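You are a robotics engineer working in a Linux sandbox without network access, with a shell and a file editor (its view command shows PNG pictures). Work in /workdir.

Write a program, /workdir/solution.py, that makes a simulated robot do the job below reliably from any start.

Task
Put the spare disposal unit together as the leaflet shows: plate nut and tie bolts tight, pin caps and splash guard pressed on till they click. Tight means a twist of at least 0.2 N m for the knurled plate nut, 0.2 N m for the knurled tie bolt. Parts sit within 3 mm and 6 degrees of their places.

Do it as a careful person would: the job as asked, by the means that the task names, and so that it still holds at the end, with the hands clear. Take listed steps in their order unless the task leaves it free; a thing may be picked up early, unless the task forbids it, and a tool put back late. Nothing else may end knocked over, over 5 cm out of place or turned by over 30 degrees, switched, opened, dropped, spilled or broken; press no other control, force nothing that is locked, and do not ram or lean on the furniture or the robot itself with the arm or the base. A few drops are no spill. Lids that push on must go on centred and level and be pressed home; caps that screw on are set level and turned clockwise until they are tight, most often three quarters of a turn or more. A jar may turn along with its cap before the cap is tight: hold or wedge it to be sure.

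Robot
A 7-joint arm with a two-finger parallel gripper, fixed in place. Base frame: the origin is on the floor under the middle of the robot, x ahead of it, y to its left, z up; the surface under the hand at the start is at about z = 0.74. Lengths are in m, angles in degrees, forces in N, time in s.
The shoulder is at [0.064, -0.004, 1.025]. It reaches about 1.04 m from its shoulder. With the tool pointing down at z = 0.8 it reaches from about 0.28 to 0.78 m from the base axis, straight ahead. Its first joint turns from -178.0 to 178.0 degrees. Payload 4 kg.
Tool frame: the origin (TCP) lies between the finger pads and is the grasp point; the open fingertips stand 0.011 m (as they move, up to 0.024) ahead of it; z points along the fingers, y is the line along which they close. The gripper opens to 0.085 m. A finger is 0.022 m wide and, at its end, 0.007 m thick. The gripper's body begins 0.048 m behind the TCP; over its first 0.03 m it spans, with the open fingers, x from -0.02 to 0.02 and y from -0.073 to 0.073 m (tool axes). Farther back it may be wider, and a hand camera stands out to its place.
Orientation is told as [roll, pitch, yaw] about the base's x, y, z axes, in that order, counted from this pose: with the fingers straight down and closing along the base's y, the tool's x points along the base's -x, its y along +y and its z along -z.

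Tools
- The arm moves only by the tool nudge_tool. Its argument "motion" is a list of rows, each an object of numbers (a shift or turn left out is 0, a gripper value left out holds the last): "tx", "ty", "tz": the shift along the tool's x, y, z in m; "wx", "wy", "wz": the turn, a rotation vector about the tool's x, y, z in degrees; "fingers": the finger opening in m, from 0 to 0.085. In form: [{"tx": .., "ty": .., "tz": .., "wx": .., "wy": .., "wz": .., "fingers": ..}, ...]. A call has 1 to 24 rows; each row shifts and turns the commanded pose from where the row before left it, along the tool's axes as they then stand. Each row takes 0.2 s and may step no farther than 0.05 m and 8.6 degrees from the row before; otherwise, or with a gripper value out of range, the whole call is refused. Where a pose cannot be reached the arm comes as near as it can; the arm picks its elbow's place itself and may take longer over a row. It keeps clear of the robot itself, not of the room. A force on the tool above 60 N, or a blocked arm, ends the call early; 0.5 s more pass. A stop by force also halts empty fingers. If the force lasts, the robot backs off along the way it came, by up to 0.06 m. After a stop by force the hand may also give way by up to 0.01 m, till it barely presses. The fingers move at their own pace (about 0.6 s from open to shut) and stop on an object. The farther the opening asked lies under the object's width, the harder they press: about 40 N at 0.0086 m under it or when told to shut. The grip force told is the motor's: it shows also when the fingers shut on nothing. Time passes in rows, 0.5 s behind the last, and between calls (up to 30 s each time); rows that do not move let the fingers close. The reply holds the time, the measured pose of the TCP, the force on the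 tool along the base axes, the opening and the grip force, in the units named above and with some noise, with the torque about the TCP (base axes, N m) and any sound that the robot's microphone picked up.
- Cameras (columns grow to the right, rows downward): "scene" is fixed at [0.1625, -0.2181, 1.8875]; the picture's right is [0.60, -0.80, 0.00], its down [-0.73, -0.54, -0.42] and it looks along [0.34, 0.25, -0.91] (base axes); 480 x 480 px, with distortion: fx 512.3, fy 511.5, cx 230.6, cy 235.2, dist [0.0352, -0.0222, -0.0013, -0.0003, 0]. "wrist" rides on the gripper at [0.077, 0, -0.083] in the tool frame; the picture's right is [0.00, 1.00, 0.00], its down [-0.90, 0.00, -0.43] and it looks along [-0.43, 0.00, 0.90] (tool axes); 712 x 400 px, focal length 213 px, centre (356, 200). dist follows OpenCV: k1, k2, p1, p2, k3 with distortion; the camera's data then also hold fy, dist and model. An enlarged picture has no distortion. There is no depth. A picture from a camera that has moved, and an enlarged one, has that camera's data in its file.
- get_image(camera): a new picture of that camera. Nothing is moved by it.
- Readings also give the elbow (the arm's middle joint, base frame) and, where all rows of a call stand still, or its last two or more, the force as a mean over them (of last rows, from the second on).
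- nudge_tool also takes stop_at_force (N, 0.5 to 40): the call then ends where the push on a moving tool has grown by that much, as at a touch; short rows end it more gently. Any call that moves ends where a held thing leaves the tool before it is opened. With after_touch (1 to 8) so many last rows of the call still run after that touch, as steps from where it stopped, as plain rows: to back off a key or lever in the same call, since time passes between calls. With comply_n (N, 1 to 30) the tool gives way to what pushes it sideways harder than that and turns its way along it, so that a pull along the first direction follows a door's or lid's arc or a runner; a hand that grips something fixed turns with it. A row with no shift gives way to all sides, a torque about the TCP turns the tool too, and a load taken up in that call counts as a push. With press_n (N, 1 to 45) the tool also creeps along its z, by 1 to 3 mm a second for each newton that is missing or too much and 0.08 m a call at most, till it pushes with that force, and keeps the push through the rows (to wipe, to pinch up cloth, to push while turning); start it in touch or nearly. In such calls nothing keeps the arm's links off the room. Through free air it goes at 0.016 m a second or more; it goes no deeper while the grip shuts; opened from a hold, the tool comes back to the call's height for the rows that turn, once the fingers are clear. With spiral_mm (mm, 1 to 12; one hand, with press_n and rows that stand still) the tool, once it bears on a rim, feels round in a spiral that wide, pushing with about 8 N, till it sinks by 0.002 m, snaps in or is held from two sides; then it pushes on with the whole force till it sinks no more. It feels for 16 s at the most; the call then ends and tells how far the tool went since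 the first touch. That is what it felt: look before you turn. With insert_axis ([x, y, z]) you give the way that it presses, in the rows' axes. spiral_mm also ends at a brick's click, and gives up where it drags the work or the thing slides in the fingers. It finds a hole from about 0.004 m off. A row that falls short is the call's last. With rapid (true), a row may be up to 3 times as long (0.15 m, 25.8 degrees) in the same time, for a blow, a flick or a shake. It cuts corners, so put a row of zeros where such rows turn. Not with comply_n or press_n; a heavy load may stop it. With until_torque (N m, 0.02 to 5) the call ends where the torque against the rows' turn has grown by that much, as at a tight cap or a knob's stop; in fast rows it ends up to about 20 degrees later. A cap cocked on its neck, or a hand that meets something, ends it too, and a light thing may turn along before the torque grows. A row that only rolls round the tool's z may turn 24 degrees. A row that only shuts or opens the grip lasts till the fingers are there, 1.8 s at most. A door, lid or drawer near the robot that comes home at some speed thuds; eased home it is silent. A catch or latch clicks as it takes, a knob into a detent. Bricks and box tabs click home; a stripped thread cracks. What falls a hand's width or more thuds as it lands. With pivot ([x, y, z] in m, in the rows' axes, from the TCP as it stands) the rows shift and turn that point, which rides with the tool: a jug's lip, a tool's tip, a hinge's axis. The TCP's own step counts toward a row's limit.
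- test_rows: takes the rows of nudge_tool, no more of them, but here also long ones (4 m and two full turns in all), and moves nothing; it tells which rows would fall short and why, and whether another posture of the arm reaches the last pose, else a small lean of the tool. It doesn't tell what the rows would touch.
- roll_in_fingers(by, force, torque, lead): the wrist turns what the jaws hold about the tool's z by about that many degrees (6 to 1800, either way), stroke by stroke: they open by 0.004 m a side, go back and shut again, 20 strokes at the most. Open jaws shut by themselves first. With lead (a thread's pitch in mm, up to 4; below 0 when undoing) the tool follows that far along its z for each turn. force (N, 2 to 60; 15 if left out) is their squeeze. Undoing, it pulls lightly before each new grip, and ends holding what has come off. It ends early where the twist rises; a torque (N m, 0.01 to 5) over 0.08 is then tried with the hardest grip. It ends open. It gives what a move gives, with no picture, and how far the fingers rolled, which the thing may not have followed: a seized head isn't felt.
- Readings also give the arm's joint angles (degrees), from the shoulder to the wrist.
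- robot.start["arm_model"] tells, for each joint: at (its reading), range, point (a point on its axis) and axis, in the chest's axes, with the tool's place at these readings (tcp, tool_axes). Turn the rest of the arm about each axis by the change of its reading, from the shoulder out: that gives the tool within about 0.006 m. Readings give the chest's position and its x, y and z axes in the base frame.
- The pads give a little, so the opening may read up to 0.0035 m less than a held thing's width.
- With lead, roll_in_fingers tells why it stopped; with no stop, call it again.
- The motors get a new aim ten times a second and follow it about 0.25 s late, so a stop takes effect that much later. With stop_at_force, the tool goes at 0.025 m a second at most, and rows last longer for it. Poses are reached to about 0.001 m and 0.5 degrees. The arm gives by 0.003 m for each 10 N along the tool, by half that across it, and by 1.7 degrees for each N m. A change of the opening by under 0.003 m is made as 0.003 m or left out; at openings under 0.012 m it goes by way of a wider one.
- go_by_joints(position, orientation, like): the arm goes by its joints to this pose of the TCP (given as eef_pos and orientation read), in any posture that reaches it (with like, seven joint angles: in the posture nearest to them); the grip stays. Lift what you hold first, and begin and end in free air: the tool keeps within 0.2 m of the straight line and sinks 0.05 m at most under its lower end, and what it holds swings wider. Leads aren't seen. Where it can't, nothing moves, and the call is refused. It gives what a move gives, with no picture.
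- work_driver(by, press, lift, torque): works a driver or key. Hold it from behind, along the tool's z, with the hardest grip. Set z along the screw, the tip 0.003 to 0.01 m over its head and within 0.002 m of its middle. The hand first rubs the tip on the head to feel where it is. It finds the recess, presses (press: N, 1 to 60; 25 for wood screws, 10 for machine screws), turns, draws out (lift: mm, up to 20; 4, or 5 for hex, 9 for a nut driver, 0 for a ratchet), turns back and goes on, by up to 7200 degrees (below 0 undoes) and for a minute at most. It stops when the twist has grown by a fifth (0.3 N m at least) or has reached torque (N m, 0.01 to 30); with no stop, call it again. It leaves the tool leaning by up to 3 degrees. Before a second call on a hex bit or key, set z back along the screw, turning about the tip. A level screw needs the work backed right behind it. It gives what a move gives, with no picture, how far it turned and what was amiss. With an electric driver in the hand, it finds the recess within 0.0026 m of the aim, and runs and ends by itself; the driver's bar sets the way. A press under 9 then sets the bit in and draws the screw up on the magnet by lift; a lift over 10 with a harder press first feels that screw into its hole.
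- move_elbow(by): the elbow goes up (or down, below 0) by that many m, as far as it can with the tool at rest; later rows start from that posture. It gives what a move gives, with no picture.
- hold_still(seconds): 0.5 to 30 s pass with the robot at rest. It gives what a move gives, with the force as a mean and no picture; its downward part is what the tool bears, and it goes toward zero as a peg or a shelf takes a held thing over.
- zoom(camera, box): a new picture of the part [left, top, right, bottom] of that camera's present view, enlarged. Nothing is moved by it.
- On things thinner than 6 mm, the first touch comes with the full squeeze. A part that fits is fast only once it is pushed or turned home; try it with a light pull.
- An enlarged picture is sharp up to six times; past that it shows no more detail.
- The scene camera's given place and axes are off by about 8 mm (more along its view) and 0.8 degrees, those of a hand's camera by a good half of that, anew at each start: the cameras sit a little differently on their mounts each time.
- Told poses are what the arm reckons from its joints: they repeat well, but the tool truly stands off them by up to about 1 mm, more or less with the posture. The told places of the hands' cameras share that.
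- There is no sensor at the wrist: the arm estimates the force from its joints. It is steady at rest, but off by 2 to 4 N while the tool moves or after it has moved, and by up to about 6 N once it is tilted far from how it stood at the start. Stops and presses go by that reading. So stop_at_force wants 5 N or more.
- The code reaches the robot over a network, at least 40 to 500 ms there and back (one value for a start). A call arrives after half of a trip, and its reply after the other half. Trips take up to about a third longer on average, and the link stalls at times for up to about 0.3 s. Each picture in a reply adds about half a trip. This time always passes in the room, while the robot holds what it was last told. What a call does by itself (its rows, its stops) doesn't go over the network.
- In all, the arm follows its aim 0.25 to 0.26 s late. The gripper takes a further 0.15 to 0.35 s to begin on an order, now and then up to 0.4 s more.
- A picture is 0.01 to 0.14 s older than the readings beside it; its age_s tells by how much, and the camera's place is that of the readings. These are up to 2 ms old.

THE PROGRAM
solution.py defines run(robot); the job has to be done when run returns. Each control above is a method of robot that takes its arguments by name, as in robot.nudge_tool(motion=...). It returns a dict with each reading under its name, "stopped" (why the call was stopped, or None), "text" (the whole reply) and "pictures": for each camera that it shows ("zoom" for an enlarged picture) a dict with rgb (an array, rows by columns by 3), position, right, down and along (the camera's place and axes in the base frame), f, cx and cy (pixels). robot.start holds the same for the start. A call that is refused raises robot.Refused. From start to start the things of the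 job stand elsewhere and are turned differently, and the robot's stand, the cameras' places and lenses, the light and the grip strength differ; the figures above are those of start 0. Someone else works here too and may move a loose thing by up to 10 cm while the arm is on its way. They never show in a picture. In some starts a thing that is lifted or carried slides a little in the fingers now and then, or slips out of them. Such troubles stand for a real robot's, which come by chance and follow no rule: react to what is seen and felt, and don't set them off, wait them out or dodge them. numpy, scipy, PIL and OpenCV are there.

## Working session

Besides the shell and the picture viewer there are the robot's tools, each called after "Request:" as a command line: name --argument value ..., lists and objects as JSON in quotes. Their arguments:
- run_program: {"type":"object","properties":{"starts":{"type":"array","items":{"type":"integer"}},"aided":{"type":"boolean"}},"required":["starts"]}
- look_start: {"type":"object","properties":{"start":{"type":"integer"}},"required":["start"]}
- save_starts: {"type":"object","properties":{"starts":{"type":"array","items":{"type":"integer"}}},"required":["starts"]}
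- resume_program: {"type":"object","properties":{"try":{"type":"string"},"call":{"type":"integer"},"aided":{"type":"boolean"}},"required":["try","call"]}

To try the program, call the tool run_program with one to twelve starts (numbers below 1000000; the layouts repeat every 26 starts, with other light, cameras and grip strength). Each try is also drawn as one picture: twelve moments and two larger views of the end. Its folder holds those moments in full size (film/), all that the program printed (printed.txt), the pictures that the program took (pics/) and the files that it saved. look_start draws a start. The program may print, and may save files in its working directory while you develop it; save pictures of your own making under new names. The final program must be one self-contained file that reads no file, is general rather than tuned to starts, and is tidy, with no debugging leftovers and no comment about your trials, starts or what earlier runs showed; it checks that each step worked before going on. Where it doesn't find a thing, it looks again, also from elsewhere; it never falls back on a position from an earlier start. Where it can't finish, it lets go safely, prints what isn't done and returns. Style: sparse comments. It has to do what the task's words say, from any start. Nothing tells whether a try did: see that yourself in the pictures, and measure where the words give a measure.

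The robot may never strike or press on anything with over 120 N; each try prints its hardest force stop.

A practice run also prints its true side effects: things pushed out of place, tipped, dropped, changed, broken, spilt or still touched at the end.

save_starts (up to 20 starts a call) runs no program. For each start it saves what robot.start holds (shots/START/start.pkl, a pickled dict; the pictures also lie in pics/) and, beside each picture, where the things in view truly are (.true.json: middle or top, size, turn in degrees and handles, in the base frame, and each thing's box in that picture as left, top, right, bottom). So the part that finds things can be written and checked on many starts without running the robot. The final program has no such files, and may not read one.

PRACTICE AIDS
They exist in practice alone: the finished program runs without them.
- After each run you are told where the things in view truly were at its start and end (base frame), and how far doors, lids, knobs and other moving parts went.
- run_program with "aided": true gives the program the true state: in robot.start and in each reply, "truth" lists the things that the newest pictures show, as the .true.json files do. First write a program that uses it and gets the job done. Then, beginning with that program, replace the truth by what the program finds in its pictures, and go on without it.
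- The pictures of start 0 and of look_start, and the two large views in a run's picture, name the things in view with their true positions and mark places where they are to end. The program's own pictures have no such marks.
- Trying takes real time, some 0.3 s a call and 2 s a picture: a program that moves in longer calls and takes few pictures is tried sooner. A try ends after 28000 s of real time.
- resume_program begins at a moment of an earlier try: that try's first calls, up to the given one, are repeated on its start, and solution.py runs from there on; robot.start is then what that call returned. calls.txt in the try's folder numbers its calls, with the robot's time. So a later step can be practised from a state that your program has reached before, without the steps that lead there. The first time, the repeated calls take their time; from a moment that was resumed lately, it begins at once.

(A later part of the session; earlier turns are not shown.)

```bash
cd /workdir; cat src/g_hand.py
```

```text
# ---------------------------------------------------------------- handling the parts

# A grip: distance from the part's axis, width, the heights between which it holds, and from which sides.
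Grip = namedtuple("Grip", "radius width low top sides", defaults=[range(0, 360, 15)])
# push: distance from the axis and opening at which the fingertips press on the part's top.
# seat: its height on its base; entry and release: how far above that it engages and is let go.
Part = namedtuple("Part", "name grips push base seat entry release")
PARTS = {
    "seal": Part("shaft seal", [Grip(0, 30, 1.5, 8)], (0, 14), "motor", 85.5, 36.5, 0),
    "plate": Part("turning plate", [Grip(0, 28, 5.5, 15, np.arange(7.5, 360, 15))], (0, 14), "motor", 93.3, 28.7, 0),
    "nut": Part("plate nut", [Grip(0, 26, 8, 20)], None, "motor", 109.3, 12.7, 9),
    "lug": Part("swivel lug", [Grip(0, 26.8, 2, 10, (90, 270)), Grip(0, 12.9, 2, 10, (0, 180))],
                (0, 14), "plate", 4, 18, 0),
    "cap": Part("pin cap", [Grip(0, 14, 3, 11)], (0, 0), "plate", 14.3, 8, 1.5),
    "ring": Part("slotted ring", [Grip(48.9, 5.3, 20, 35)], (49.5, 0), "motor", 85.3, 19.7, 0),
    "gasket": Part("gasket", [Grip(56.4, 11.2, -3, 5.5), Grip(56.4, 11.2, 1.5, 5.5)],
                   (48.9, 12), "motor", 105, 15.5, 14.0),
    "hopper": Part("hopper", [Grip(39.8, 6.4, 64, 86)], (0, 74), "motor", 110.9, 13.1, 0),
    "bolt": Part("tie bolt", [Grip(0, 25, 76, 88), Grip(0, 6, 45, 63), Grip(0, 6, 20, 40)],
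                 None, "motor", 95.7, 9.3, 5.3),
    "mount": Part("mounting ring", [Grip(48.9, 13.4, 4, 9)], (39.8, 13), "hopper", 54, 32, 28.6),
    "guard": Part("splash guard", [Grip(34, 28, 6, 16)], (0, 74), "hopper", 75, 11, 7),
}
PITCH = {"nut": 1.5, "bolt": 1.0}
CLICKING = ("cap", "guard")
LEANS = (0, -8, 8, -15, 15, -22, 22, -30, 30, -38, 38)
STAND_OFF = 70
ASIDE = ((0, 0), (0, 0), (1, 0), (-1, 0), (0, 1), (0, -1), (2, 0), (-2, 0))
Plan = namedtuple("Plan", "grasp width seat")
Site = namedtuple("Site", "base place entry release")


def takes(thing, grip, leans):
    """Tool poses that take a resting part in that grip, leaning by these angles from its axis."""
    T, tip, lying = thing.T, finger_tip(grip.width), tilt_of(thing.T) > 45
    for side, flip, lean in itertools.product(grip.sides, (0, 180) if grip.radius else (0,), leans):
        R = T[:3, :3] @ rotz(side - 90 + flip) @ DOWN @ rot([0, lean, 0])
        middle = apply(T, polar(grip.radius, side, (grip.low * (not thing.toppled) + grip.top) / 2))
        dip = (grip.width / 2 + 12.5) * abs(R[2, 1])
        if lying:
            floor = max(thing.points[:, 2].min() + 2 + dip, middle[2] - 10)
        else:
            floor = max(apply(T, polar(grip.radius, side, grip.low))[2], TABLE + 1 + dip)
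        if -R[2, 2] > (0.9 if thing.toppled else 0.45) and middle[2] > floor + (2 if lying else -2):
            along = np.clip(-12 * R[2, 0], -3, 3)
            depth = (middle[2] - floor - (11 - abs(along)) * abs(R[2, 0])) / -R[2, 2]
            yield pose(middle - R @ [along, 0, tip - depth], R)


def pinches(thing):
    """Tool poses that pinch a small part from any side, however it lies, with their widths and bites."""
    body = apply(thing.T, (HEAD if thing.kind == "bolt" else thing.shape).points)
    for side, lean in itertools.product(range(0, 360, 15), range(-40, 73, 8)):
        R, slant = rotz(bearing(thing.T[:, 1]) + side) @ DOWN @ rot([0, lean, 0]), math.sin(math.radians(lean))
        width = np.ptp(body @ R[:, 1])
        foot = np.r_[body.mean(0)[:2] + 3 * R[:2, 2], body[:, 2].min() + 1.5 + (11 - 9 * abs(slant)) * abs(slant)]
        for back in range(0, 21, 4) if width < 40 else ():
            tip = foot - R @ [-9 * slant, 0, back]
            held = (body - tip) @ R
            if (bite := -held[np.abs(held[:, 0]) < 10, 2].min(initial=0)) > 3:
                yield pose(tip - finger_tip(width) * R[:, 2], R), width, bite


def free_opening(kind, width):
    """The opening at which the fingers can be lifted off a part."""
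    return (25 if kind == "bolt" else width) + 8


def period_of(kind):
    return 0 if kind == "bolt" else LOOKS[kind][2]


def seat_of(site, base=None):
    base = site.base.T if base is None else base
    return pose(base[:3, 3], rotz(bearing(base[:, 0]))) @ pose(site.place)


def ends(site, kind):
    """The poses in which a part may be let go at a site."""
    return [seat_of(site) @ pose(site.release * UP, rotz(turn)) for turn in range(0, 360, period_of(kind) or 15)]


def aligned(seat, thing):
    """The seat, turned as near to a part's pose as that part's symmetry allows."""
    turn, period = rotvec(seat[:3, :3].T @ thing.T[:3, :3])[2], period_of(thing.kind)
    return seat @ pose(R=rotz(period * round(turn / period) if period else turn))


class Handler(Bench):
    """Picks parts up and puts them down."""

    def over_unit(self, seat):
        """How far above that seat a part clears the whole unit."""
        return max(t.points[:, 2].max() for t in self.things if t.on_unit) + 12 - seat[2, 3]

    def strain(self, T, rise):
        lean, wrist = 180 - tilt_of(T), apply(T, -self.arm.hand * UP)
        room = min(self.arm.room(T), self.arm.room(raised(T, rise)))
        if room < 0 or cv2.pointPolygonTest(self.area, wrist[:2].tolist(), True) < -140:
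            return math.inf
        room = min(room, 165 - 0.4 * lean - abs(self.arm.joints(T)[6]))
        mishaps = sum(apart(M, T) < 15 and abs(M[2, 3] - T[2, 3]) < 70 and gap(M, T)[1] < 40 for M in self.mishaps)
        return math.inf if room < 0 else 0.1 * max(0, 10 - room) + (lean / 20) ** 1.5 + 1.5 * mishaps

    def crowding(self, T, opening, but=None):
        room = self.clearance([raised(T, h) for h in (*range(0, 50, 5), 60, 75, 95, 120, 150)], opening, but)
        return math.inf if room < 0 else 0.4 * max(0, 3.5 - room) + 3 * max(0, 1 - room)

    def hindrance(self, T, width, thing):
        """As crowding, for fingers that must also catch nothing else as they close."""
        return math.inf if self.clearance([T], width + 4, thing) < 0 else self.crowding(T, width + 10)

    def easiest(self, poses, rise, opening, but, extra=lambda T: 0.0):
        """The hand pose that is best reached from above."""
        roll = self.arm.reply["joint angles"][6]
        costs = [(self.strain(T, rise) + self.crowding(T, opening, but) + extra(T)
                  + abs(self.arm.joints(T)[6] - roll) / 400, T) for T in poses if self.strain(T, rise) < math.inf]
        cost, best = min(costs, key=lambda c: c[0], default=(math.inf, None))
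        if cost == math.inf:
            raise Trouble("the hand has no room there")
        return best

    def plan(self, thing, seats, leans=None):
        """The easiest grasp that also lets the hand bring the part down to one of the seats."""
        arm, options, known = self.arm, [], {}

        def once(measure, T, *more):
            key = (measure.__name__, *np.round(T[:3].ravel(), 2))
            if key not in known:
                known[key] = measure(T, *more)
            return known[key]

        rise = max(self.over_unit(seats[0]), 45)
        leans = leans or (range(-60, 11, 10) if thing.kind == "bolt" else LEANS)
        picks = [(rank, grip.width, pick) for rank, grip in enumerate(PARTS[thing.kind].grips)
                 for pick in takes(thing, grip, leans)]
        for rank, width, pick in picks:
            grasp, strain = inv(pick) @ thing.T, self.strain(pick, 45) + 2 * rank + 15 * abs(pick[2, 1])
            for seat in seats if strain < math.inf else ():
                place = seat @ inv(grasp)
                cost = strain + once(self.strain, place, rise) if abs(place[2, 1]) < 0.3 else math.inf
                if cost < math.inf:
                    roll = [arm.reply["joint angles"][6], once(arm.joints, pick)[6], once(arm.joints, place)[6]]
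                    options.append((cost + np.abs(np.diff(roll)).sum() / 400, pick, place, Plan(grasp, width, seat)))
        least, best = math.inf, None
        for cost, pick, place, plan in sorted(options, key=lambda o: o[0]):
            if cost >= least:
                break
            cost += once(self.hindrance, pick, plan.width, thing)
            if cost < least:
                openings = plan.width, free_opening(thing.kind, plan.width)
                cost += max(once(self.crowding, place, opening, thing) for opening in openings)
            if cost < least:
                least, best = cost, plan
        return best

    def pick(self, thing, plan):
        arm, (grasp, width, _) = self.arm, plan
        self.travel(raised(thing.T @ inv(grasp), 45), width + 10)
        self.confirm(thing)
        goal = thing.T @ inv(grasp)
        if gap(arm.aim, goal)[1] > 20 or min(self.clearance([goal], width + more, thing) for more in (4, 10)) < -1:
            raise Trouble("it lies otherwise than it seemed")
        arm.move(raised(goal, 32))
        if arm.lower(goal, 5) > 2:
            self.lose(thing, "the fingers met something")
        # A hard grip squashes the seal's bore.
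        arm.grip(width - (4 if thing.kind == "seal" else 9))
        lag = inv(arm.tool) @ goal
        self.grasp = pose(lag[:3, 3] * [1, 0, 1], rot(rotvec(lag[:3, :3]) * [0, 1, 0])) @ grasp
        self.held, self.width, self.target = thing, width, None
        if not self.holds():
            self.lose(thing, "the fingers did not close on it")
        arm.move(raised(arm.aim, 45), 20)

    def holds(self):
        return max(1, self.width - 6) < self.arm.opening < self.width + 3 and self.arm.reply["gripper_force"] > 2

    def check_grasp(self):
        """Sees how the held part sits in the fingers."""
        thing = self.held
        if not self.holds():
            raise Trouble("it slipped out of the fingers")
        view = self.look_at(thing, 8)
        axes, pivot = view.tool[:3, :3], apply(view.tool, 18 * UP)
        fits = []
        for span, swings in ((1.5, [0]), (7, range(-15, 16, 3))):
            poses = [nudged(thing.T, np.r_[0, 0, 0, axes @ [side, swing, 0]], pivot)
                     for swing in swings for side in ((-1.5, 0, 1.5) if thing.kind == "bolt" else [0])]
            T = scan(view, thing.shape, poses, span, 0.5, axes[:, [0, 2 if span > 2 else 1]].T)
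            T = true_up(view, thing.kind, scan(view, thing.shape, [T], 0.5, 0.25, axes[:, :2].T))
            T = fit([view], thing.shape, T, [0.6 * span, 0.5, 0.6 * span, 1, 2, 1], (8, 6, 4, 3, 2, 2), axes, pivot)
            fits.append((shown(view, thing.shape, T) - 0.015 * span - 0.0008 * gap(thing.T, T)[1] ** 2, T))
        score, thing.T = max(fits, key=lambda f: f[0])
        if score < 0.25:
            raise Trouble("it does not sit well in the fingers")
        self.grasp = inv(view.tool) @ thing.T

    def release(self):
        thing, arm = self.held, self.arm
        thing.T, self.held = arm.tool @ self.grasp, None
        arm.grip(free_opening(thing.kind, self.width))
        self.lift(35)

    def set_down(self, rests):
        """Puts the held part on the table, in one of these poses."""
        thing, arm = self.held, self.arm
        self.target, opening = None, free_opening(thing.kind, self.width)
        goal = self.easiest([raised(T, 1) @ inv(self.grasp) for T in rests], 45, opening, thing)
        self.travel(raised(goal, 45))
        arm.lower(raised(goal, max(0, TABLE - apply(goal, hand_balls(arm.opening)[:, :3])[:, 2].min())), 4)
        self.release()
        thing.T = goal @ self.grasp
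        topple = (thing.resting_tilt - tilt_of(thing.T)) * unit(np.cross(UP, thing.T[:3, 2]))
        T = nudged(thing.T, np.r_[0, 0, 0, topple], thing.middle)
        thing.T = raised(T, TABLE - underside(thing.kind, T))

    def rests(self, thing, tilt):
        spins = range(0, 180, 30) if thing.resting_tilt == 180 else [0]
        return [rest(thing.kind, spot, turn, tilt) @ pose(R=rotz(spin))
                for spot in self.free_spots(thing) for turn in range(0, 360, 30) for spin in spins]

    def sight(self, site):
        """Where a seat is, as seen from the hand's present place."""
        base, mouth = site.base, apply(seat_of(site), site.entry * UP)
        view = self.look_at(base, 25, mouth[None]) if self.held.kind == "bolt" else self.look_at(base)
        if base.kind == "plate":
            base.T = pose(base.T[:3, 3], true_up(view, base.kind, base.T)[:3, :3])
        T = scan(view, base.shape, [base.T], 1.0, 0.25, view.camera[:3, :2].T)
        sigma = [0.5, 0.5, 0.3, 0, 0, 2 * (base.kind == "plate")]
        return seat_of(site, fit([view], base.shape, T, sigma, (4, 3, 2, 2)))

    def bring_near(self, base):
        """Carries the held part low over the table, for as much of the way as is free."""
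        arm, middle = self.arm, apply(self.arm.aim @ self.grasp, self.held.shape.ball[0])
        turn = wrap(bearing(base.middle - arm.shoulder) - bearing(middle - arm.shoulder))
        way = arm.line(nudged(arm.aim, np.r_[(base.middle - middle)[:2], 0, 0, 0, turn], middle), 10)
        free = list(itertools.takewhile(lambda T: arm.room(T) >= 0 and self.clearance([T], arm.opening) > 12, way))
        if len(free) > 8:
            arm.move(free[-5])

    def carry(self, site, end):
        self.target = site
        self.bring_near(site.base)
        self.travel(raised(end, max(site.entry - site.release + 12, self.over_unit(end))) @ inv(self.grasp))
        self.check_grasp()

    def insert(self, site):
        """Brings the held part down to where it is let go, and tells its seat."""
        thing, arm, depth = self.held, self.arm, site.entry - site.release
        goal = raised(aligned(seat_of(site), thing), site.release) @ inv(self.grasp)
        for aside in ASIDE:
            if arm.room(raised(goal, depth + 6)) < -4 or self.clearance([goal], arm.opening, thing) < -3:
                raise Trouble("the hand has no room there")
            arm.lower(raised(goal, depth + 6), 5)
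            self.check_grasp()
            seat = aligned(self.sight(site), thing)
            goal = shifted(raised(seat, site.release) @ inv(self.grasp), rotz(bearing(arm.aim[:, 1]) + 90)[:, :2] @ aside)
            arm.move(raised(goal, depth + 3))
            for above in (depth - 8, 0) if depth > 30 else (0,):
                if (short := arm.lower(raised(goal, above), 2)) > 2:
                    break
            print("DEPTH", thing.kind, (arm.tool[:3, 3] - goal[:3, 3]).round(2))
            if not self.holds():
                raise Trouble("it slipped out of the fingers")
            if short < 2:
                return seat
            arm.move(raised(goal, depth + 9), 10)
        raise Trouble("it does not go into its place")

    def inspect(self, thing, seat, entry):
        """Looks how a part stands over its seat."""
        view = self.look_at(thing, 10)
        heights = np.arange(0, min(entry, 36) + 3, 1.5)
        square, askew = [raised(seat, h) for h in heights], []
        if thing.kind in ("gasket", "mount", "ring", "guard"):
            askew = [raised(seat, h) @ pose(R=rot(polar(tilt, side)))
                     for h in heights[2::2] for tilt in (4, 8) if h > 0.7 * tilt for side in range(0, 360, 45)]
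        if thing.kind == "bolt" and not thing.fast:
            askew = [nudged(raised(seat, h), np.r_[0, 0, 0, polar(tilt, side)], apply(seat, 66 * UP))
                     for h in (1, 9) for tilt in range(2, 17, 2) for side in range(0, 360, 15)]
        fits = []
        for poses in filter(None, (square, askew)):
            T = true_up(view, thing.kind, scan(view, thing.shape, poses, 0.5, 0.5))
            T = fit([view], thing.shape, T, [0.6, 0.6, 1.5, 1, 1, 2 if period_of(thing.kind) else 0])
            fits.append((shown(view, thing.shape, T), 0.75 if poses is askew else 1.0, T))
        score, _, thing.T = max(fits, key=lambda f: f[0] * f[1])
        if score < (0.35 if colour_share(view, thing.kind, thing.T) > 0.3 else 0.55) and not thing.fast:
            self.lose(thing, "it is not seen in its place")

    def stands(self, thing):
        """The holes of the block, in which a lying bolt can be stood up."""
        if thing.kind != "bolt" or tilt_of(thing.T) < 45:
            return []
        block = self.loose("block", thing.T)
        self.look_down(block.middle, 270)
        self.confirm(block)
        return [Site(block, (x, 0, 6), 34, 4) for x in BLOCK_HOLES]

    def regrasp(self, thing, site):
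        """Leaves a part where it can be taken in a better grasp."""
        stands = self.stands(thing)
        for stand in stands:
            if plan := self.plan(thing, ends(stand, thing.kind)):
                self.pick(thing, plan)
                self.carry(stand, plan.seat)
                seat = self.insert(stand)
                self.release()
                thing.T = seat
                return
        # A toppled part is turned most of the way on to its next side, and settles there.
        tilt = thing.resting_tilt - 70 * thing.toppled
        for onward in [site] + stands[:1]:
            rests = [T for T in self.rests(thing, tilt)
                     if thing.kind != "bolt" or self.plan(Thing(thing.kind, T), ends(onward, thing.kind))]
            if plan := rests and self.plan(thing, rests, range(-180, 180, 10)):
                self.pick(thing, plan)
                return self.set_down([plan.seat])
        self.draw_out(thing)

    def way_out(self, thing):
        """The easiest pinch that the hand reaches along its own axis, as pose and width."""
        least, best = math.inf, None
        for T, width, bite in pinches(thing):
            way = [T @ pose(-back * UP) for back in range(0, STAND_OFF + 1, 5)]
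            cost = self.strain(T, 0) + self.strain(way[-1], 45) + 0.7 * max(0, 12 - bite)
            if cost < least and min(self.clearance([T], width + more, thing) for more in (0, 9)) >= 0:
                if (room := self.clearance(way, width + 9)) >= 0:
                    cost += self.crowding(way[-1], width + 9) + 2 * max(0, 3 - room)
                    least, best = (cost, (T, width)) if cost < least else (least, best)
        return best

    def draw_out(self, thing):
        """Takes a part out of a tight corner and leaves it in the open."""
        if not (way := self.way_out(thing)):
            self.lose(thing, "it lies where the hand cannot take it")
        arm, (goal, width), seen = self.arm, way, focus(thing.kind, thing.T)
        self.travel(goal @ pose(-STAND_OFF * UP), width + 9)
        self.confirm(thing)
        goal = shifted(goal, (focus(thing.kind, thing.T) - seen) * [1, 1, 0])
        arm.move(goal @ pose(-STAND_OFF * UP))
        arm.lower(goal, 5)
        arm.grip(width - 12)
        self.held, self.grasp, self.width, self.target = thing, inv(arm.tool) @ thing.T, width, None
        if arm.reply["gripper_force"] < 2:
            self.lose(thing, "the fingers did not close on it")
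        self.width = arm.opening
        arm.move(goal @ pose(-STAND_OFF * UP), 10)
        self.set_down([nudged(thing.T, np.r_[spot - seen[:2], TABLE - underside(thing.kind, thing.T), 0, 0, turn], seen)
                       for spot in self.free_spots(thing) for turn in range(0, 360, 30)])
        self.lose(thing, "it had to be moved first")

    def fetch(self, thing, site):
        """Takes a part and carries it over that site."""
        for _ in range(5):
            if plan := not thing.toppled and self.plan(thing, ends(site, thing.kind)):
                self.pick(thing, plan)
                return self.carry(site, plan.seat)
            self.regrasp(thing, site)
        raise Trouble("no grasp brings it to its place")

    def recover(self):
        """Gets the hand free and empty after a mishap."""
        arm, thing, site = self.arm, self.held, self.target
        if thing:
            thing.T = arm.tool @ self.grasp
        if thing and self.holds():
            self.lift(np.clip(self.over_unit(thing.T), 0, 110))
            return self.set_down(self.rests(thing, thing.resting_tilt))
        if thing:
            self.forget(thing)
        arm.grip(free_opening(thing and thing.kind, arm.opening))
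        self.lift(40 * (arm.aim[2, 3] < TABLE + 300))
        if thing and site and site.base.on_unit and apart(thing.T, seat_of(site)) < 50:
            # It may have fallen into its place.
            thing.T = aligned(seat_of(site), thing)
            self.things.append(thing)
            self.inspect(thing, thing.T, site.entry)
            thing.on_unit = True
```

```bash
cd /workdir; cat src/h_job.py; cat dev/x_log.py
```

```text
# ---------------------------------------------------------------- the job

TWIST, LEAST_TWIST = 0.35, 0.24
TRIES = 10


class Job(Handler):
    def site(self, kind, place):
        part = PARTS[kind]
        return Site(self.the(part.base), (*place[:2], part.seat), part.entry, part.release)

    def occupant(self, kind, site):
        return next((t for t in self.all(kind) if t.on_unit and apart(t.T, seat_of(site)) < 25), None)

    def sits(self, thing, site, height=0.0):
        """Looks whether a part sits squarely, no more than that high over its seat."""
        self.inspect(thing, aligned(seat_of(site), thing), site.entry)
        seat = aligned(seat_of(site), thing)
        return thing.T[2, 3] - seat[2, 3] < height + 2.7 and gap(seat, thing.T)[1] < 4.5 and apart(seat, thing.T) < 3

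    def put_on(self, thing, site):
        arm = self.arm
        if thing.kind == "bolt":
            ears = [Site(self.the("hopper"), (*hole[:2], -15), 69, site.entry + 9) for hole in HOLES]
            ear = min(ears, key=lambda e: apart(seat_of(e), seat_of(site)))
            self.fetch(thing, ear._replace(release=site.release))
            self.insert(ear)
            self.check_grasp()
        else:
            self.fetch(thing, site)
        self.insert(site)
        if thing.kind == "cap":
            start = arm.aim
            self.push(thing, raised(start, -22), 1.5, 28)
            arm.move(raised(start, arm.tool[2, 3] - start[2, 3]), 6)
        thing.on_unit = True
        self.release()
        return thing

    def push(self, thing, goal, stride, force):
        clicks = self.arm.clicks
        self.arm.feel(self.arm.line(goal, stride), force)
        thing.fast = thing.kind in CLICKING and self.arm.clicks > clicks

    def press(self, thing, seat, force):
        """Pushes a part down with the fingertips, on its high side if it is a ring."""
        part, arm = PARTS[thing.kind], self.arm
        radius, opening = part.push
        top = part.grips[0].top + finger_tip(opening)
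        rise = max(0, thing.T[2, 3] - seat[2, 3]) + 15
        poses = [seat @ pose(polar(radius, side, top), rotz(side + flip) @ DOWN)
                 for side in ((90,) if thing.kind == "lug" else range(0, 360, 15)) for flip in (-90, 90)]
        goal = self.easiest(poses, rise, opening, thing, lambda T: (T[:2, 3] - seat[:2, 3]) @ thing.T[:2, 2])
        self.travel(raised(goal, rise), opening)
        self.push(thing, raised(goal, -0.7 * force), 2, force)
        print("DEPTH press", thing.kind, (arm.tool[:3, 3] - goal[:3, 3]).round(2))
        # Fingers that the push has splayed spring back, which stops a move as a lost load would.
        with contextlib.suppress(Trouble):
            arm.move(raised(goal, 8), 10)
        arm.move(raised(goal, rise), 10)
        self.lift(20)

    def installed(self, thing, site):
        if thing.fast:
            thing.T = aligned(seat_of(site), thing)
            return True
        return self.sits(thing, site, site.release if thing.kind in PITCH else 0) and thing.kind not in CLICKING

    def install(self, kind, place):
        part, site = PARTS[kind], self.site(kind, place)
        thing = self.occupant(kind, site) or self.put_on(self.loose(kind, seat_of(site)), site)
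        forces = [32, 38, 40] if kind in CLICKING else [10, 15] if part.push else []
        while not self.installed(thing, site):
            if not forces or apart(thing.T, seat_of(site)) > 4:
                thing.on_unit = False
                raise Trouble("it does not sit in its place")
            self.press(thing, aligned(seat_of(site), thing), forces.pop(0))

    def screw_down(self, pitch):
        """Turns what is between the fingers till it is tight, and tells the twist that it reached."""
        arm, twists = self.arm, [0.0]
        for _ in range(7):
            stopped = arm.call("roll_in_fingers", by=1800, torque=TWIST, lead=pitch)["stopped"]
            arm.aim = arm.tool
            if stopped and "torque asked for" in stopped:
                return TWIST
            if stopped:
                twists.append(max(map(float, re.findall(r"([\d.]+) N m", stopped)), default=0.0))
            if len(twists) > 2:
                break
        return max(twists)

    def tighten(self, kind, place):
        arm, grip, site = self.arm, PARTS[kind].grips[0], self.site(kind, place)
        if not self.occupant(kind, site):
            self.install(kind, place)
        thing, seat = self.occupant(kind, site), seat_of(site)
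        thing.T = raised(seat, thing.T[2, 3] - seat[2, 3])
        goal = self.easiest(takes(thing, grip, [0]), 18, grip.width + 12, thing, lambda T: abs(arm.joints(T)[6]) / 100)
        self.travel(raised(goal, 18), grip.width + 10)
        arm.lower(goal, 5)
        tight = self.screw_down(PITCH[kind]) >= LEAST_TWIST
        thing.fast = thing.fast or tight
        arm.grip(grip.width + 12)
        self.lift(35)
        if not self.sits(thing, site) or not tight:
            # Where the thread has not taken, the part is put in anew.
            thing.on_unit = thing.fast or thing.T[2, 3] - seat[2, 3] < site.release - 1
            raise Trouble("it did not come tight")

    def carry_out(self, action, kind, place):
        for attempt in range(TRIES):
            try:
                if attempt:
                    self.recover()
                return action(self, kind, place)
            except Trouble as trouble:
                self.mishaps.append(self.arm.tool)
                if attempt == TRIES - 1 or isinstance(trouble, Hopeless):
                    raise

    def withdraw(self):
        for _ in range(2):
            with contextlib.suppress(Trouble):
                if self.held:
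                    self.recover()
        with contextlib.suppress(Trouble):
            if self.held:
                self.arm.lower(raised(self.arm.aim, TABLE - self.arm.aim[2, 3]), 5)
                self.release()
            self.lift(max(0, TABLE + 330 - self.arm.aim[2, 3]))


AXIS = [np.zeros(3)]
PINS = [polar(PIN_RADIUS, side) for side in (0, 180)]
HOLES = [polar(EAR_RADIUS, ear) for ear in EARS]
LEAFLET = [
    (Job.install, "seal", AXIS), (Job.install, "plate", AXIS), (Job.install, "nut", AXIS), (Job.tighten, "nut", AXIS),
    (Job.install, "lug", PINS), (Job.install, "cap", PINS), (Job.install, "ring", AXIS),
    (Job.install, "gasket", AXIS), (Job.install, "hopper", AXIS), (Job.install, "bolt", HOLES),
    (Job.tighten, "bolt", HOLES + HOLES[:2]), (Job.install, "mount", AXIS), (Job.install, "guard", AXIS),
]
STEPS = [(action, kind, place) for action, kind, places in LEAFLET for place in places]


def run(robot):
    job, left = Job(robot), list(STEPS)
    try:
        job.survey()
        while left:
            job.carry_out(*left[0])
            left.pop(0)
        print("The disposal unit is put together.")
    except Trouble as trouble:
        undone = dict.fromkeys("%s the %s" % (action.__name__, PARTS[kind].name) for action, kind, _ in left)
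        print("Stopped, as %s. Not done: %s." % (trouble, ", ".join(undone)))
    job.withdraw()


# ================= development logging (not part of the final program)
import pickle,time,sys,traceback,os
np.set_printoptions(precision=2,suppress=True,linewidth=200)
_out=open('out.txt','w');_n=[0];_truth=[[]];_t0=time.time()
_print=print
def P(*a): _print(*a,file=_out,flush=True)
def print(*a):
    P(*a)
    if not str(a[0]).startswith('DEPTH'): _print(*a)
def fmt(T): return f"{np.round(T[:3,3],2)} tilt {tilt_of(T):.1f} yaw {bearing(T[:,0]):.1f}"
class Spy:
    def __init__(s,r): s.r=r;s.start=r.start;s.Refused=r.Refused
    def __getattr__(s,name):
        def f(**a):
            try: r=getattr(s.r,name)(**a)
            except s.r.Refused as e: P('   REFUSED',name,e);raise
            _n[0]+=1
            if r.get('truth'): _truth[0]=r['truth']
            if name not in('zoom','get_image'):
                m=a.pop('motion',None);a=a if name!='go_by_joints' else {}
                o=(f"{len(m)} rows"+(f" f={m[0]['fingers']*1000:.1f}" if 'fingers' in m[0] else '') if m else name)
                extra=[l for l in r['text'].split('\n') if l.split(':')[0] not in('clock','eef_pos','orientation','force','torque','grip_width','gripper_force','joint angles','elbow','chest position','chest axes','mean force','truth',"joints allow a turn about the tool's z of") and l.strip()]
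                P(f"   #{_n[0]} t={r['clock']:.0f} {o} {a or ''} -> {np.round(1000*np.array(r['eef_pos']),1)} F{r['force']} w={r['grip_width']*1000:.1f}/{r['gripper_force']:.0f} j3={r['joint angles'][2]:.0f} j7={r['joint angles'][6]:.0f}",'| '.join(extra).replace(": the force on the tool changed by as much as was asked; the commanded pose now lies on the row's line, as far along as the tool got",' (force)')[:400],'STOP' if r['stopped'] else '',r.get('heard') or '')
            return r
        return f
def _draw(v,sh,T):
    im=v.rgb.copy();Pn,uv,n=v.outline(sh,T)
    if len(Pn):
        d,w=v.match(uv,n,3)
        for p,ok in zip(uv,(abs(d)<1.5)&(w>.4)):
            cv2.circle(im,tuple(int(x) for x in np.round(p*8)),8,(0,255,0) if ok else (255,0,255),-1,cv2.LINE_AA,3)
    return im
def _err(kind,shape,R):
    if kind not in PARTS: return ''
    Q=apply(R,shape.points);m=apply(R,(shape.points.min(0)+shape.points.max(0))/2)
    E=[m-1000*np.array(t['centre']) for t in _truth[0] if PARTS[kind].name in t['name']]
    return f"err={np.round(min(E,key=np.linalg.norm),1)}" if E else ''
_fit=fit;_fits=[]
def fit(views,shape,T,*a,**k):
    R=_fit(views,shape,T,*a,**k)
    st=[f.name for f in traceback.extract_stack()]
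    if 'take_stock' not in st and 'calibrate' not in st and 'detect' not in st and 'true_up' not in st and ('recognise' not in st or st[-2]=='_recog'):
        kind=next((k for k,s in SHAPES.items() if s is shape),'?');v=views[-1]
        who=[s for s in st if s not in('fit','settle','wrapped','<listcomp>','<genexpr>','<lambda>')][-1]
        ag=shown(v,shape,R)
        A=v.tool[:3,:3]
        P(f" fit#{_n[0]} {who} {kind} {fmt(R)} d={R[:3,3]-T[:3,3]} tool d={(R[:3,3]-T[:3,3])@A} r={rotvec(R[:3,:3]@T[:3,:3].T)@A} ag={ag:.2f} n={len(v.outline(shape,R)[0])}",_err(kind,shape,R))
        im=_draw(v,shape,R);cv2.putText(im,f"{_n[0]} {who} {kind} {ag:.2f}",(5,20),0,.7,(255,255,0),2)
        cv2.imwrite(f"f{_n[0]:03d}_{kind}{'b'*bool(_fits and _fits[-1]['n']==_n[0])}.jpg",im[...,::-1])
        if _fits and _fits[-1]['n']==_n[0]: return R
        _fits.append(dict(png=cv2.imencode('.png',v.rgb)[1],n=_n[0],who=who,kind=kind,T0=T,T=R,camera=v.camera,tool=v.tool,f=v.f,centre=v.centre,screens=[(next((k for k,s in SHAPES.items() if s is x[0]),'fingers'),x[1]) for x in v.screens],opening=_job[0].arm.opening,truth=_truth[0]))
    return R
_job=[None]
_rec=Bench.recognise;_la=Bench.look_at;_lastview=[0]
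def _look_at(self,*a,**k): _lastview[0]=_la(self,*a,**k);return _lastview[0]
def confirm(self,thing):
    _job[0]=self;r=_rec(self,thing);fit([_lastview[0]],thing.shape,thing.T,[0]*6,(2,));P(f'   sure {r:.2f}');return r
Bench.look_at=_look_at;Bench.recognise=confirm
def _wrap(cls,name,after=None):
    if not hasattr(cls,name): return
    f=getattr(cls,name)
    def wrapped(self,*a,**k):
        _job[0]=self;t=time.time()
        if not after: P(f"== {name}",*[getattr(x,'kind',x) for x in a if isinstance(x,(str,Thing,int,float))],f'(call {_n[0]}, real {time.time()-_t0:.0f})')
        try: r=f(self,*a,**k)
        except Trouble as e: P(' TROUBLE in',name,e);raise
        if after: after(self,r,time.time()-t,*a)
        return r
    wrapped.__name__=name;setattr(cls,name,wrapped)
def _plan(self,r,t,thing,*a):
    if thing not in self.things: return
    if r is None: return P(f' plan {thing.kind} None {t:.1f}s')
    a,b=thing.T@inv(r.grasp),r.seat@inv(r.grasp)
    P(f' plan {thing.kind} {fmt(thing.T)} pick lean {180-tilt_of(a):.0f} q={self.arm.joints(a).round()} place lean {180-tilt_of(b):.0f} q={np.round(self.arm.joints(b) if self.arm.joints(b) is not None else 0)} {t:.1f}s')
def _stock(self,r,t,*a):
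    new=[x for x in self.things if not hasattr(x,'told')]
    for x in new: x.told=1
    P(f' stock {t:.1f}s',*[f"{x.kind}{np.round(x.middle).astype(int)}" for x in new],'missing',self.missing())
_wrap(Job,'plan',_plan);_wrap(Bench,'take_stock',_stock)
_wrap(Bench,'calibrate',lambda s,r,t,*a:P(' calib',s.camera.correction[:3,3],rotvec(s.camera.correction[:3,:3]),fmt(s.the('motor').T)))
for _m in('install','tighten','search','set_down','regrasp','draw_out','press','recover'): _wrap(Job,_m)
STEPS[:]=[(getattr(Job,a.__name__),k,p) for a,k,p in STEPS]
_inst=Job.carry_out;_step=[0]
def _lag(name):
    f=getattr(Arm,name)
    def g(self,goal,*a,**k):
        r=f(self,goal,*a,**k)
        if traceback.extract_stack()[-2].name=='insert': P('    lag',name,self.tool[:3,3]-goal[:3,3],rotvec(self.tool[:3,:3]@goal[:3,:3].T))
        return r
    setattr(Arm,name,g)
_lag('move');_lag('lower')
def _state(job): return dict(things=[dict(t.__dict__,shape=None) for t in job.things],X=job.camera.correction,off=job.camera.offsets,aim=job.arm.aim,step=_step[0],n=_n[0],rest={k:v for k,v in job.__dict__.items() if k not in('arm','camera','scene','things','held','target')})
def _install(self,*a,**k):
    pickle.dump(_state(self),open(f'state{_n[0]}.pkl','wb'))
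    if _step[0]>=LAST: raise SystemExit
    r=_inst(self,*a,**k);_step[0]+=1
    P(' truth',[(np.round(1000*np.array(t['centre'])).tolist(),t.get('turn_deg',t.get('yaw'))) for t in _truth[0] if PARTS[a[1]].name in t['name']])
    return r
Job.carry_out=_install
RESUME=None;LAST=99
_run=run
def run(robot):
    spy=Spy(robot)
    if RESUME:
        d=os.path.dirname(RESUME);S=pickle.load(open(RESUME,'rb'));now=robot.start
        spy.start=dict(pickle.load(open(d+'/start.pkl','rb')));_n[0]=S['n'];_step[0]=S['step']
        def survey(job):
            job.arm.call('hold_still',seconds=0.5);job.arm.aim=S['aim'];job.__dict__.update(S['rest']);job.camera.correction=S['X'];job.camera.offsets=S['off']
            for t in S['things']:
                x=Thing(t['kind'],t['T']);x.__dict__.update(t,shape=x.shape);job.things.append(x)
        Job.survey=survey;del STEPS[:S['step']]
    pickle.dump(dict(spy.start),open('start.pkl','wb'))
    try: _run(spy)
    except SystemExit: pass
    except Exception: P(traceback.format_exc());_print(traceback.format_exc()[-100:])
    pickle.dump(_fits,open('fits.pkl','wb'))
    P('END real',time.time()-_t0,'cpu',time.process_time())
```

```bash
cd /workdir; cat dev/x_tight.py; grep -h "roll_in" runs/024_start21/out.txt | cut -c1-420
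```

```text
RESUME="/workdir/runs/023_start21/state354.pkl"
def _bolts(job):
    job.look_at(job.the('hopper'),20)
    return [(round(1000*t['centre'][0]),round(1000*t['centre'][1]),round(1000*t['centre'][2]),t['yaw']) for t in _truth[0] if 'tie bolt' in t['name']]+[(t['tilt'],t['foot_top_z']) for t in _truth[0] if 'hopper' in t['name']]
def _at(job,i):
    arm,grip,site=job.arm,PARTS['bolt'].grips[0],job.site('bolt',HOLES[i]);thing=job.occupant('bolt',site);seat=seat_of(site)
    thing.T=raised(seat,thing.T[2,3]-seat[2,3])
    goal=job.easiest(takes(thing,grip,[0]),18,grip.width+12,thing,lambda T:abs(arm.joints(T)[6])/100)
    job.travel(raised(goal,18),grip.width+10);arm.lower(goal,5);return thing,seat
def _off(job):
    job.arm.aim=job.arm.tool;job.arm.grip(37);job.lift(35);_print(_bolts(job))
def _steps(job,limit,strokes):
    arm=job.arm;out=[]
    for s in range(strokes):
        arm.grip(33);j=arm.reply['joint angles'][6]
        arm.call('nudge_tool',motion=[dict(wz=-20)]*(3 if s==0 else 6)+[{}]*2);arm.call('nudge_tool',motion=[dict(fingers=0.012)]);arm.call('hold_still',seconds=.5)
        for k in range(12):
            r=arm.call('nudge_tool',motion=[dict(wz=5,tz=.000014)]*2);out.append(r['torque'][2])
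            if abs(r['torque'][2])>limit: break
        out.append('|')
        if abs(r['torque'][2])>limit: break
    _print(' '.join(o if o=='|' else f'{100*o:.0f}' for o in out))
def _exp(job,*a):
    _print(_bolts(job))
    for i in range(3):
        thing,seat=_at(job,i);left=2040
        while left>6:
            r=job.arm.call('roll_in_fingers',by=min(left,1800),torque=0.35,lead=1.0);left-=r['fingers rolled'];_print(r['fingers rolled'],r['stopped'])
            if r['stopped']: break
        thing.T=seat;_off(job)
    for i in (0,1,2,0,1,2):
        _at(job,i);_steps(job,0.45,3);_off(job)
    raise SystemExit
Job.carry_out=_exp
   #361 t=911 roll_in_fingers {'by': 1800, 'torque': 0.35, 'lead': 1.0} -> [615.   31.1 938.2] F[1.6, 1.3, -0.2] w=37.8/0 j3=43 j7=-163 fingers rolled: 900.0| strokes: 6  
   #362 t=984 roll_in_fingers {'by': 1140.0, 'torque': 0.35, 'lead': 1.0} -> [615.2  30.7 935.2] F[1.2, 1.2, -1.0] w=37.8/0 j3=42 j7=-163 fingers rolled: 900.0| strokes: 6  
   #363 t=1014 roll_in_fingers {'by': 240.0, 'torque': 0.35, 'lead': 1.0} -> [615.2  31.1 935.1] F[0.2, 1.4, -0.1] w=37.8/0 j3=14 j7=-58 fingers rolled: 240.0| strokes: 3  
   #371 t=1090 roll_in_fingers {'by': 1800, 'torque': 0.35, 'lead': 1.0} -> [614.  169.3 938.8] F[0.1, 1.6, 0.0] w=37.8/0 j3=38 j7=-164 fingers rolled: 900.0| strokes: 6  
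   #372 t=1149 roll_in_fingers {'by': 1140.0, 'torque': 0.35, 'lead': 1.0} -> [614.9 169.4 936.2] F[0.4, 0.9, 0.2] w=37.8/0 j3=38 j7=-165 fingers rolled: 720.0| strokes: 5  
   #373 t=1192 roll_in_fingers {'by': 420.0, 'torque': 0.35, 'lead': 1.0} -> [614.1 169.4 934.5] F[1.0, 1.5, -1.1] w=37.8/0 j3=10 j7=-57 fingers rolled: 420.0| strokes: 4  
   #381 t=1271 roll_in_fingers {'by': 1800, 'torque': 0.35, 'lead': 1.0} -> [495.   99.2 937.9] F[0.3, 1.1, 0.6] w=37.8/0 j3=79 j7=-175 fingers rolled: 940.0| strokes: 6  
   #382 t=1331 roll_in_fingers {'by': 1100.0, 'torque': 0.35, 'lead': 1.0} -> [494.1  99.  935.1] F[0.7, 0.7, -0.9] w=37.8/0 j3=77 j7=-175 fingers rolled: 720.0| strokes: 5  
   #383 t=1375 roll_in_fingers {'by': 380.0, 'torque': 0.35, 'lead': 1.0} -> [494.5  99.1 933.8] F[0.4, 1.1, -0.2] w=37.8/0 j3=32 j7=-42 fingers rolled: 380.0| strokes: 4  
```

```bash
cd /workdir; grep -h "roll_in" runs/02[3-9]_start*/out.txt runs/03*_start*/out.txt | grep -o "stopped.*" | sed 's/[0-9.]\+/N/g' | cut -c1-250 | sort | uniq -c | sort -rn | head -20; cat dev/t_roll.py dev/t_turn.py; ls runs/024_start21 | head -50
```

```text
     80 stopped: the twist at the wrist rose to the torque asked for STOP 
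      4 stopped: it turns too hard, or the strokes slip, at about N N m STOP 
import glob,re,sys
for pat in sys.argv[1:]:
  for d in sorted(glob.glob('/workdir/runs/'+pat)):
    s='';on=False
    for l in open(d+'/out.txt'):
        if l.startswith('== tighten bolt'): s+=' |';on=True
        elif l.startswith('== install'): on=False
        if on:
            m=re.search(r'rolled: ([\d.]+)\| strokes: (\d+)',l)
            if m: s+=f" {float(m[1]):.0f}/{m[2]}"+('' if 'STOP' not in l or 'asked for' in l else '!')
            m=re.search(r'inspect bolt \[ *\S+ +\S+ +([\d.]+)',l)
            if m and not s.endswith(')'): s+=f" ({float(m[1])-835.7:.1f})"
    if s: print(d[-11:].replace('start','').strip('/'),s)
import glob,re,sys,numpy as np
for pat in sys.argv[1:]:
  for d in sorted(glob.glob('/workdir/runs/'+pat)):
    L=open(d+'/out.txt').read().split('\n');rows=[];last=None;on=False;nut=[];step=''
    for l in L:
        if l.startswith('== tighten') or l.startswith('== install'): step=l[3:15]
        if l.startswith(' truth'):
            t=eval(l[6:])
            if 'nut' in step and t: nut.append(t[0][1])
            if step=='install bolt': last=t
            if step=='tighten bolt': rows.append(t)
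    if len(rows)<5 or len(last)<3: continue
    out=[]
    for p,y in last:
        ys=[next((q[1] for q in r if np.hypot(q[0][0]-p[0],q[0][1]-p[1])<20),np.nan) for r in rows]
        zs=[next((q[0][2] for q in r if np.hypot(q[0][0]-p[0],q[0][1]-p[1])<20),np.nan) for r in rows]
        out.append([ (2160+(y-a+180)%360-180) if z<884 else 0 for a,z in zip(ys,zs)])
    out.sort(key=lambda o:o.count(0))
    print(d[-11:].replace('start','').strip('/'),'nut',(nut[0]-nut[-1])%360 if nut else None,*[[int(x) for x in o if x and x==x] for o in out])
calls.txt
film
film.png
fits.pkl
out.txt
pics
printed.txt
solution.py
start.pkl
```

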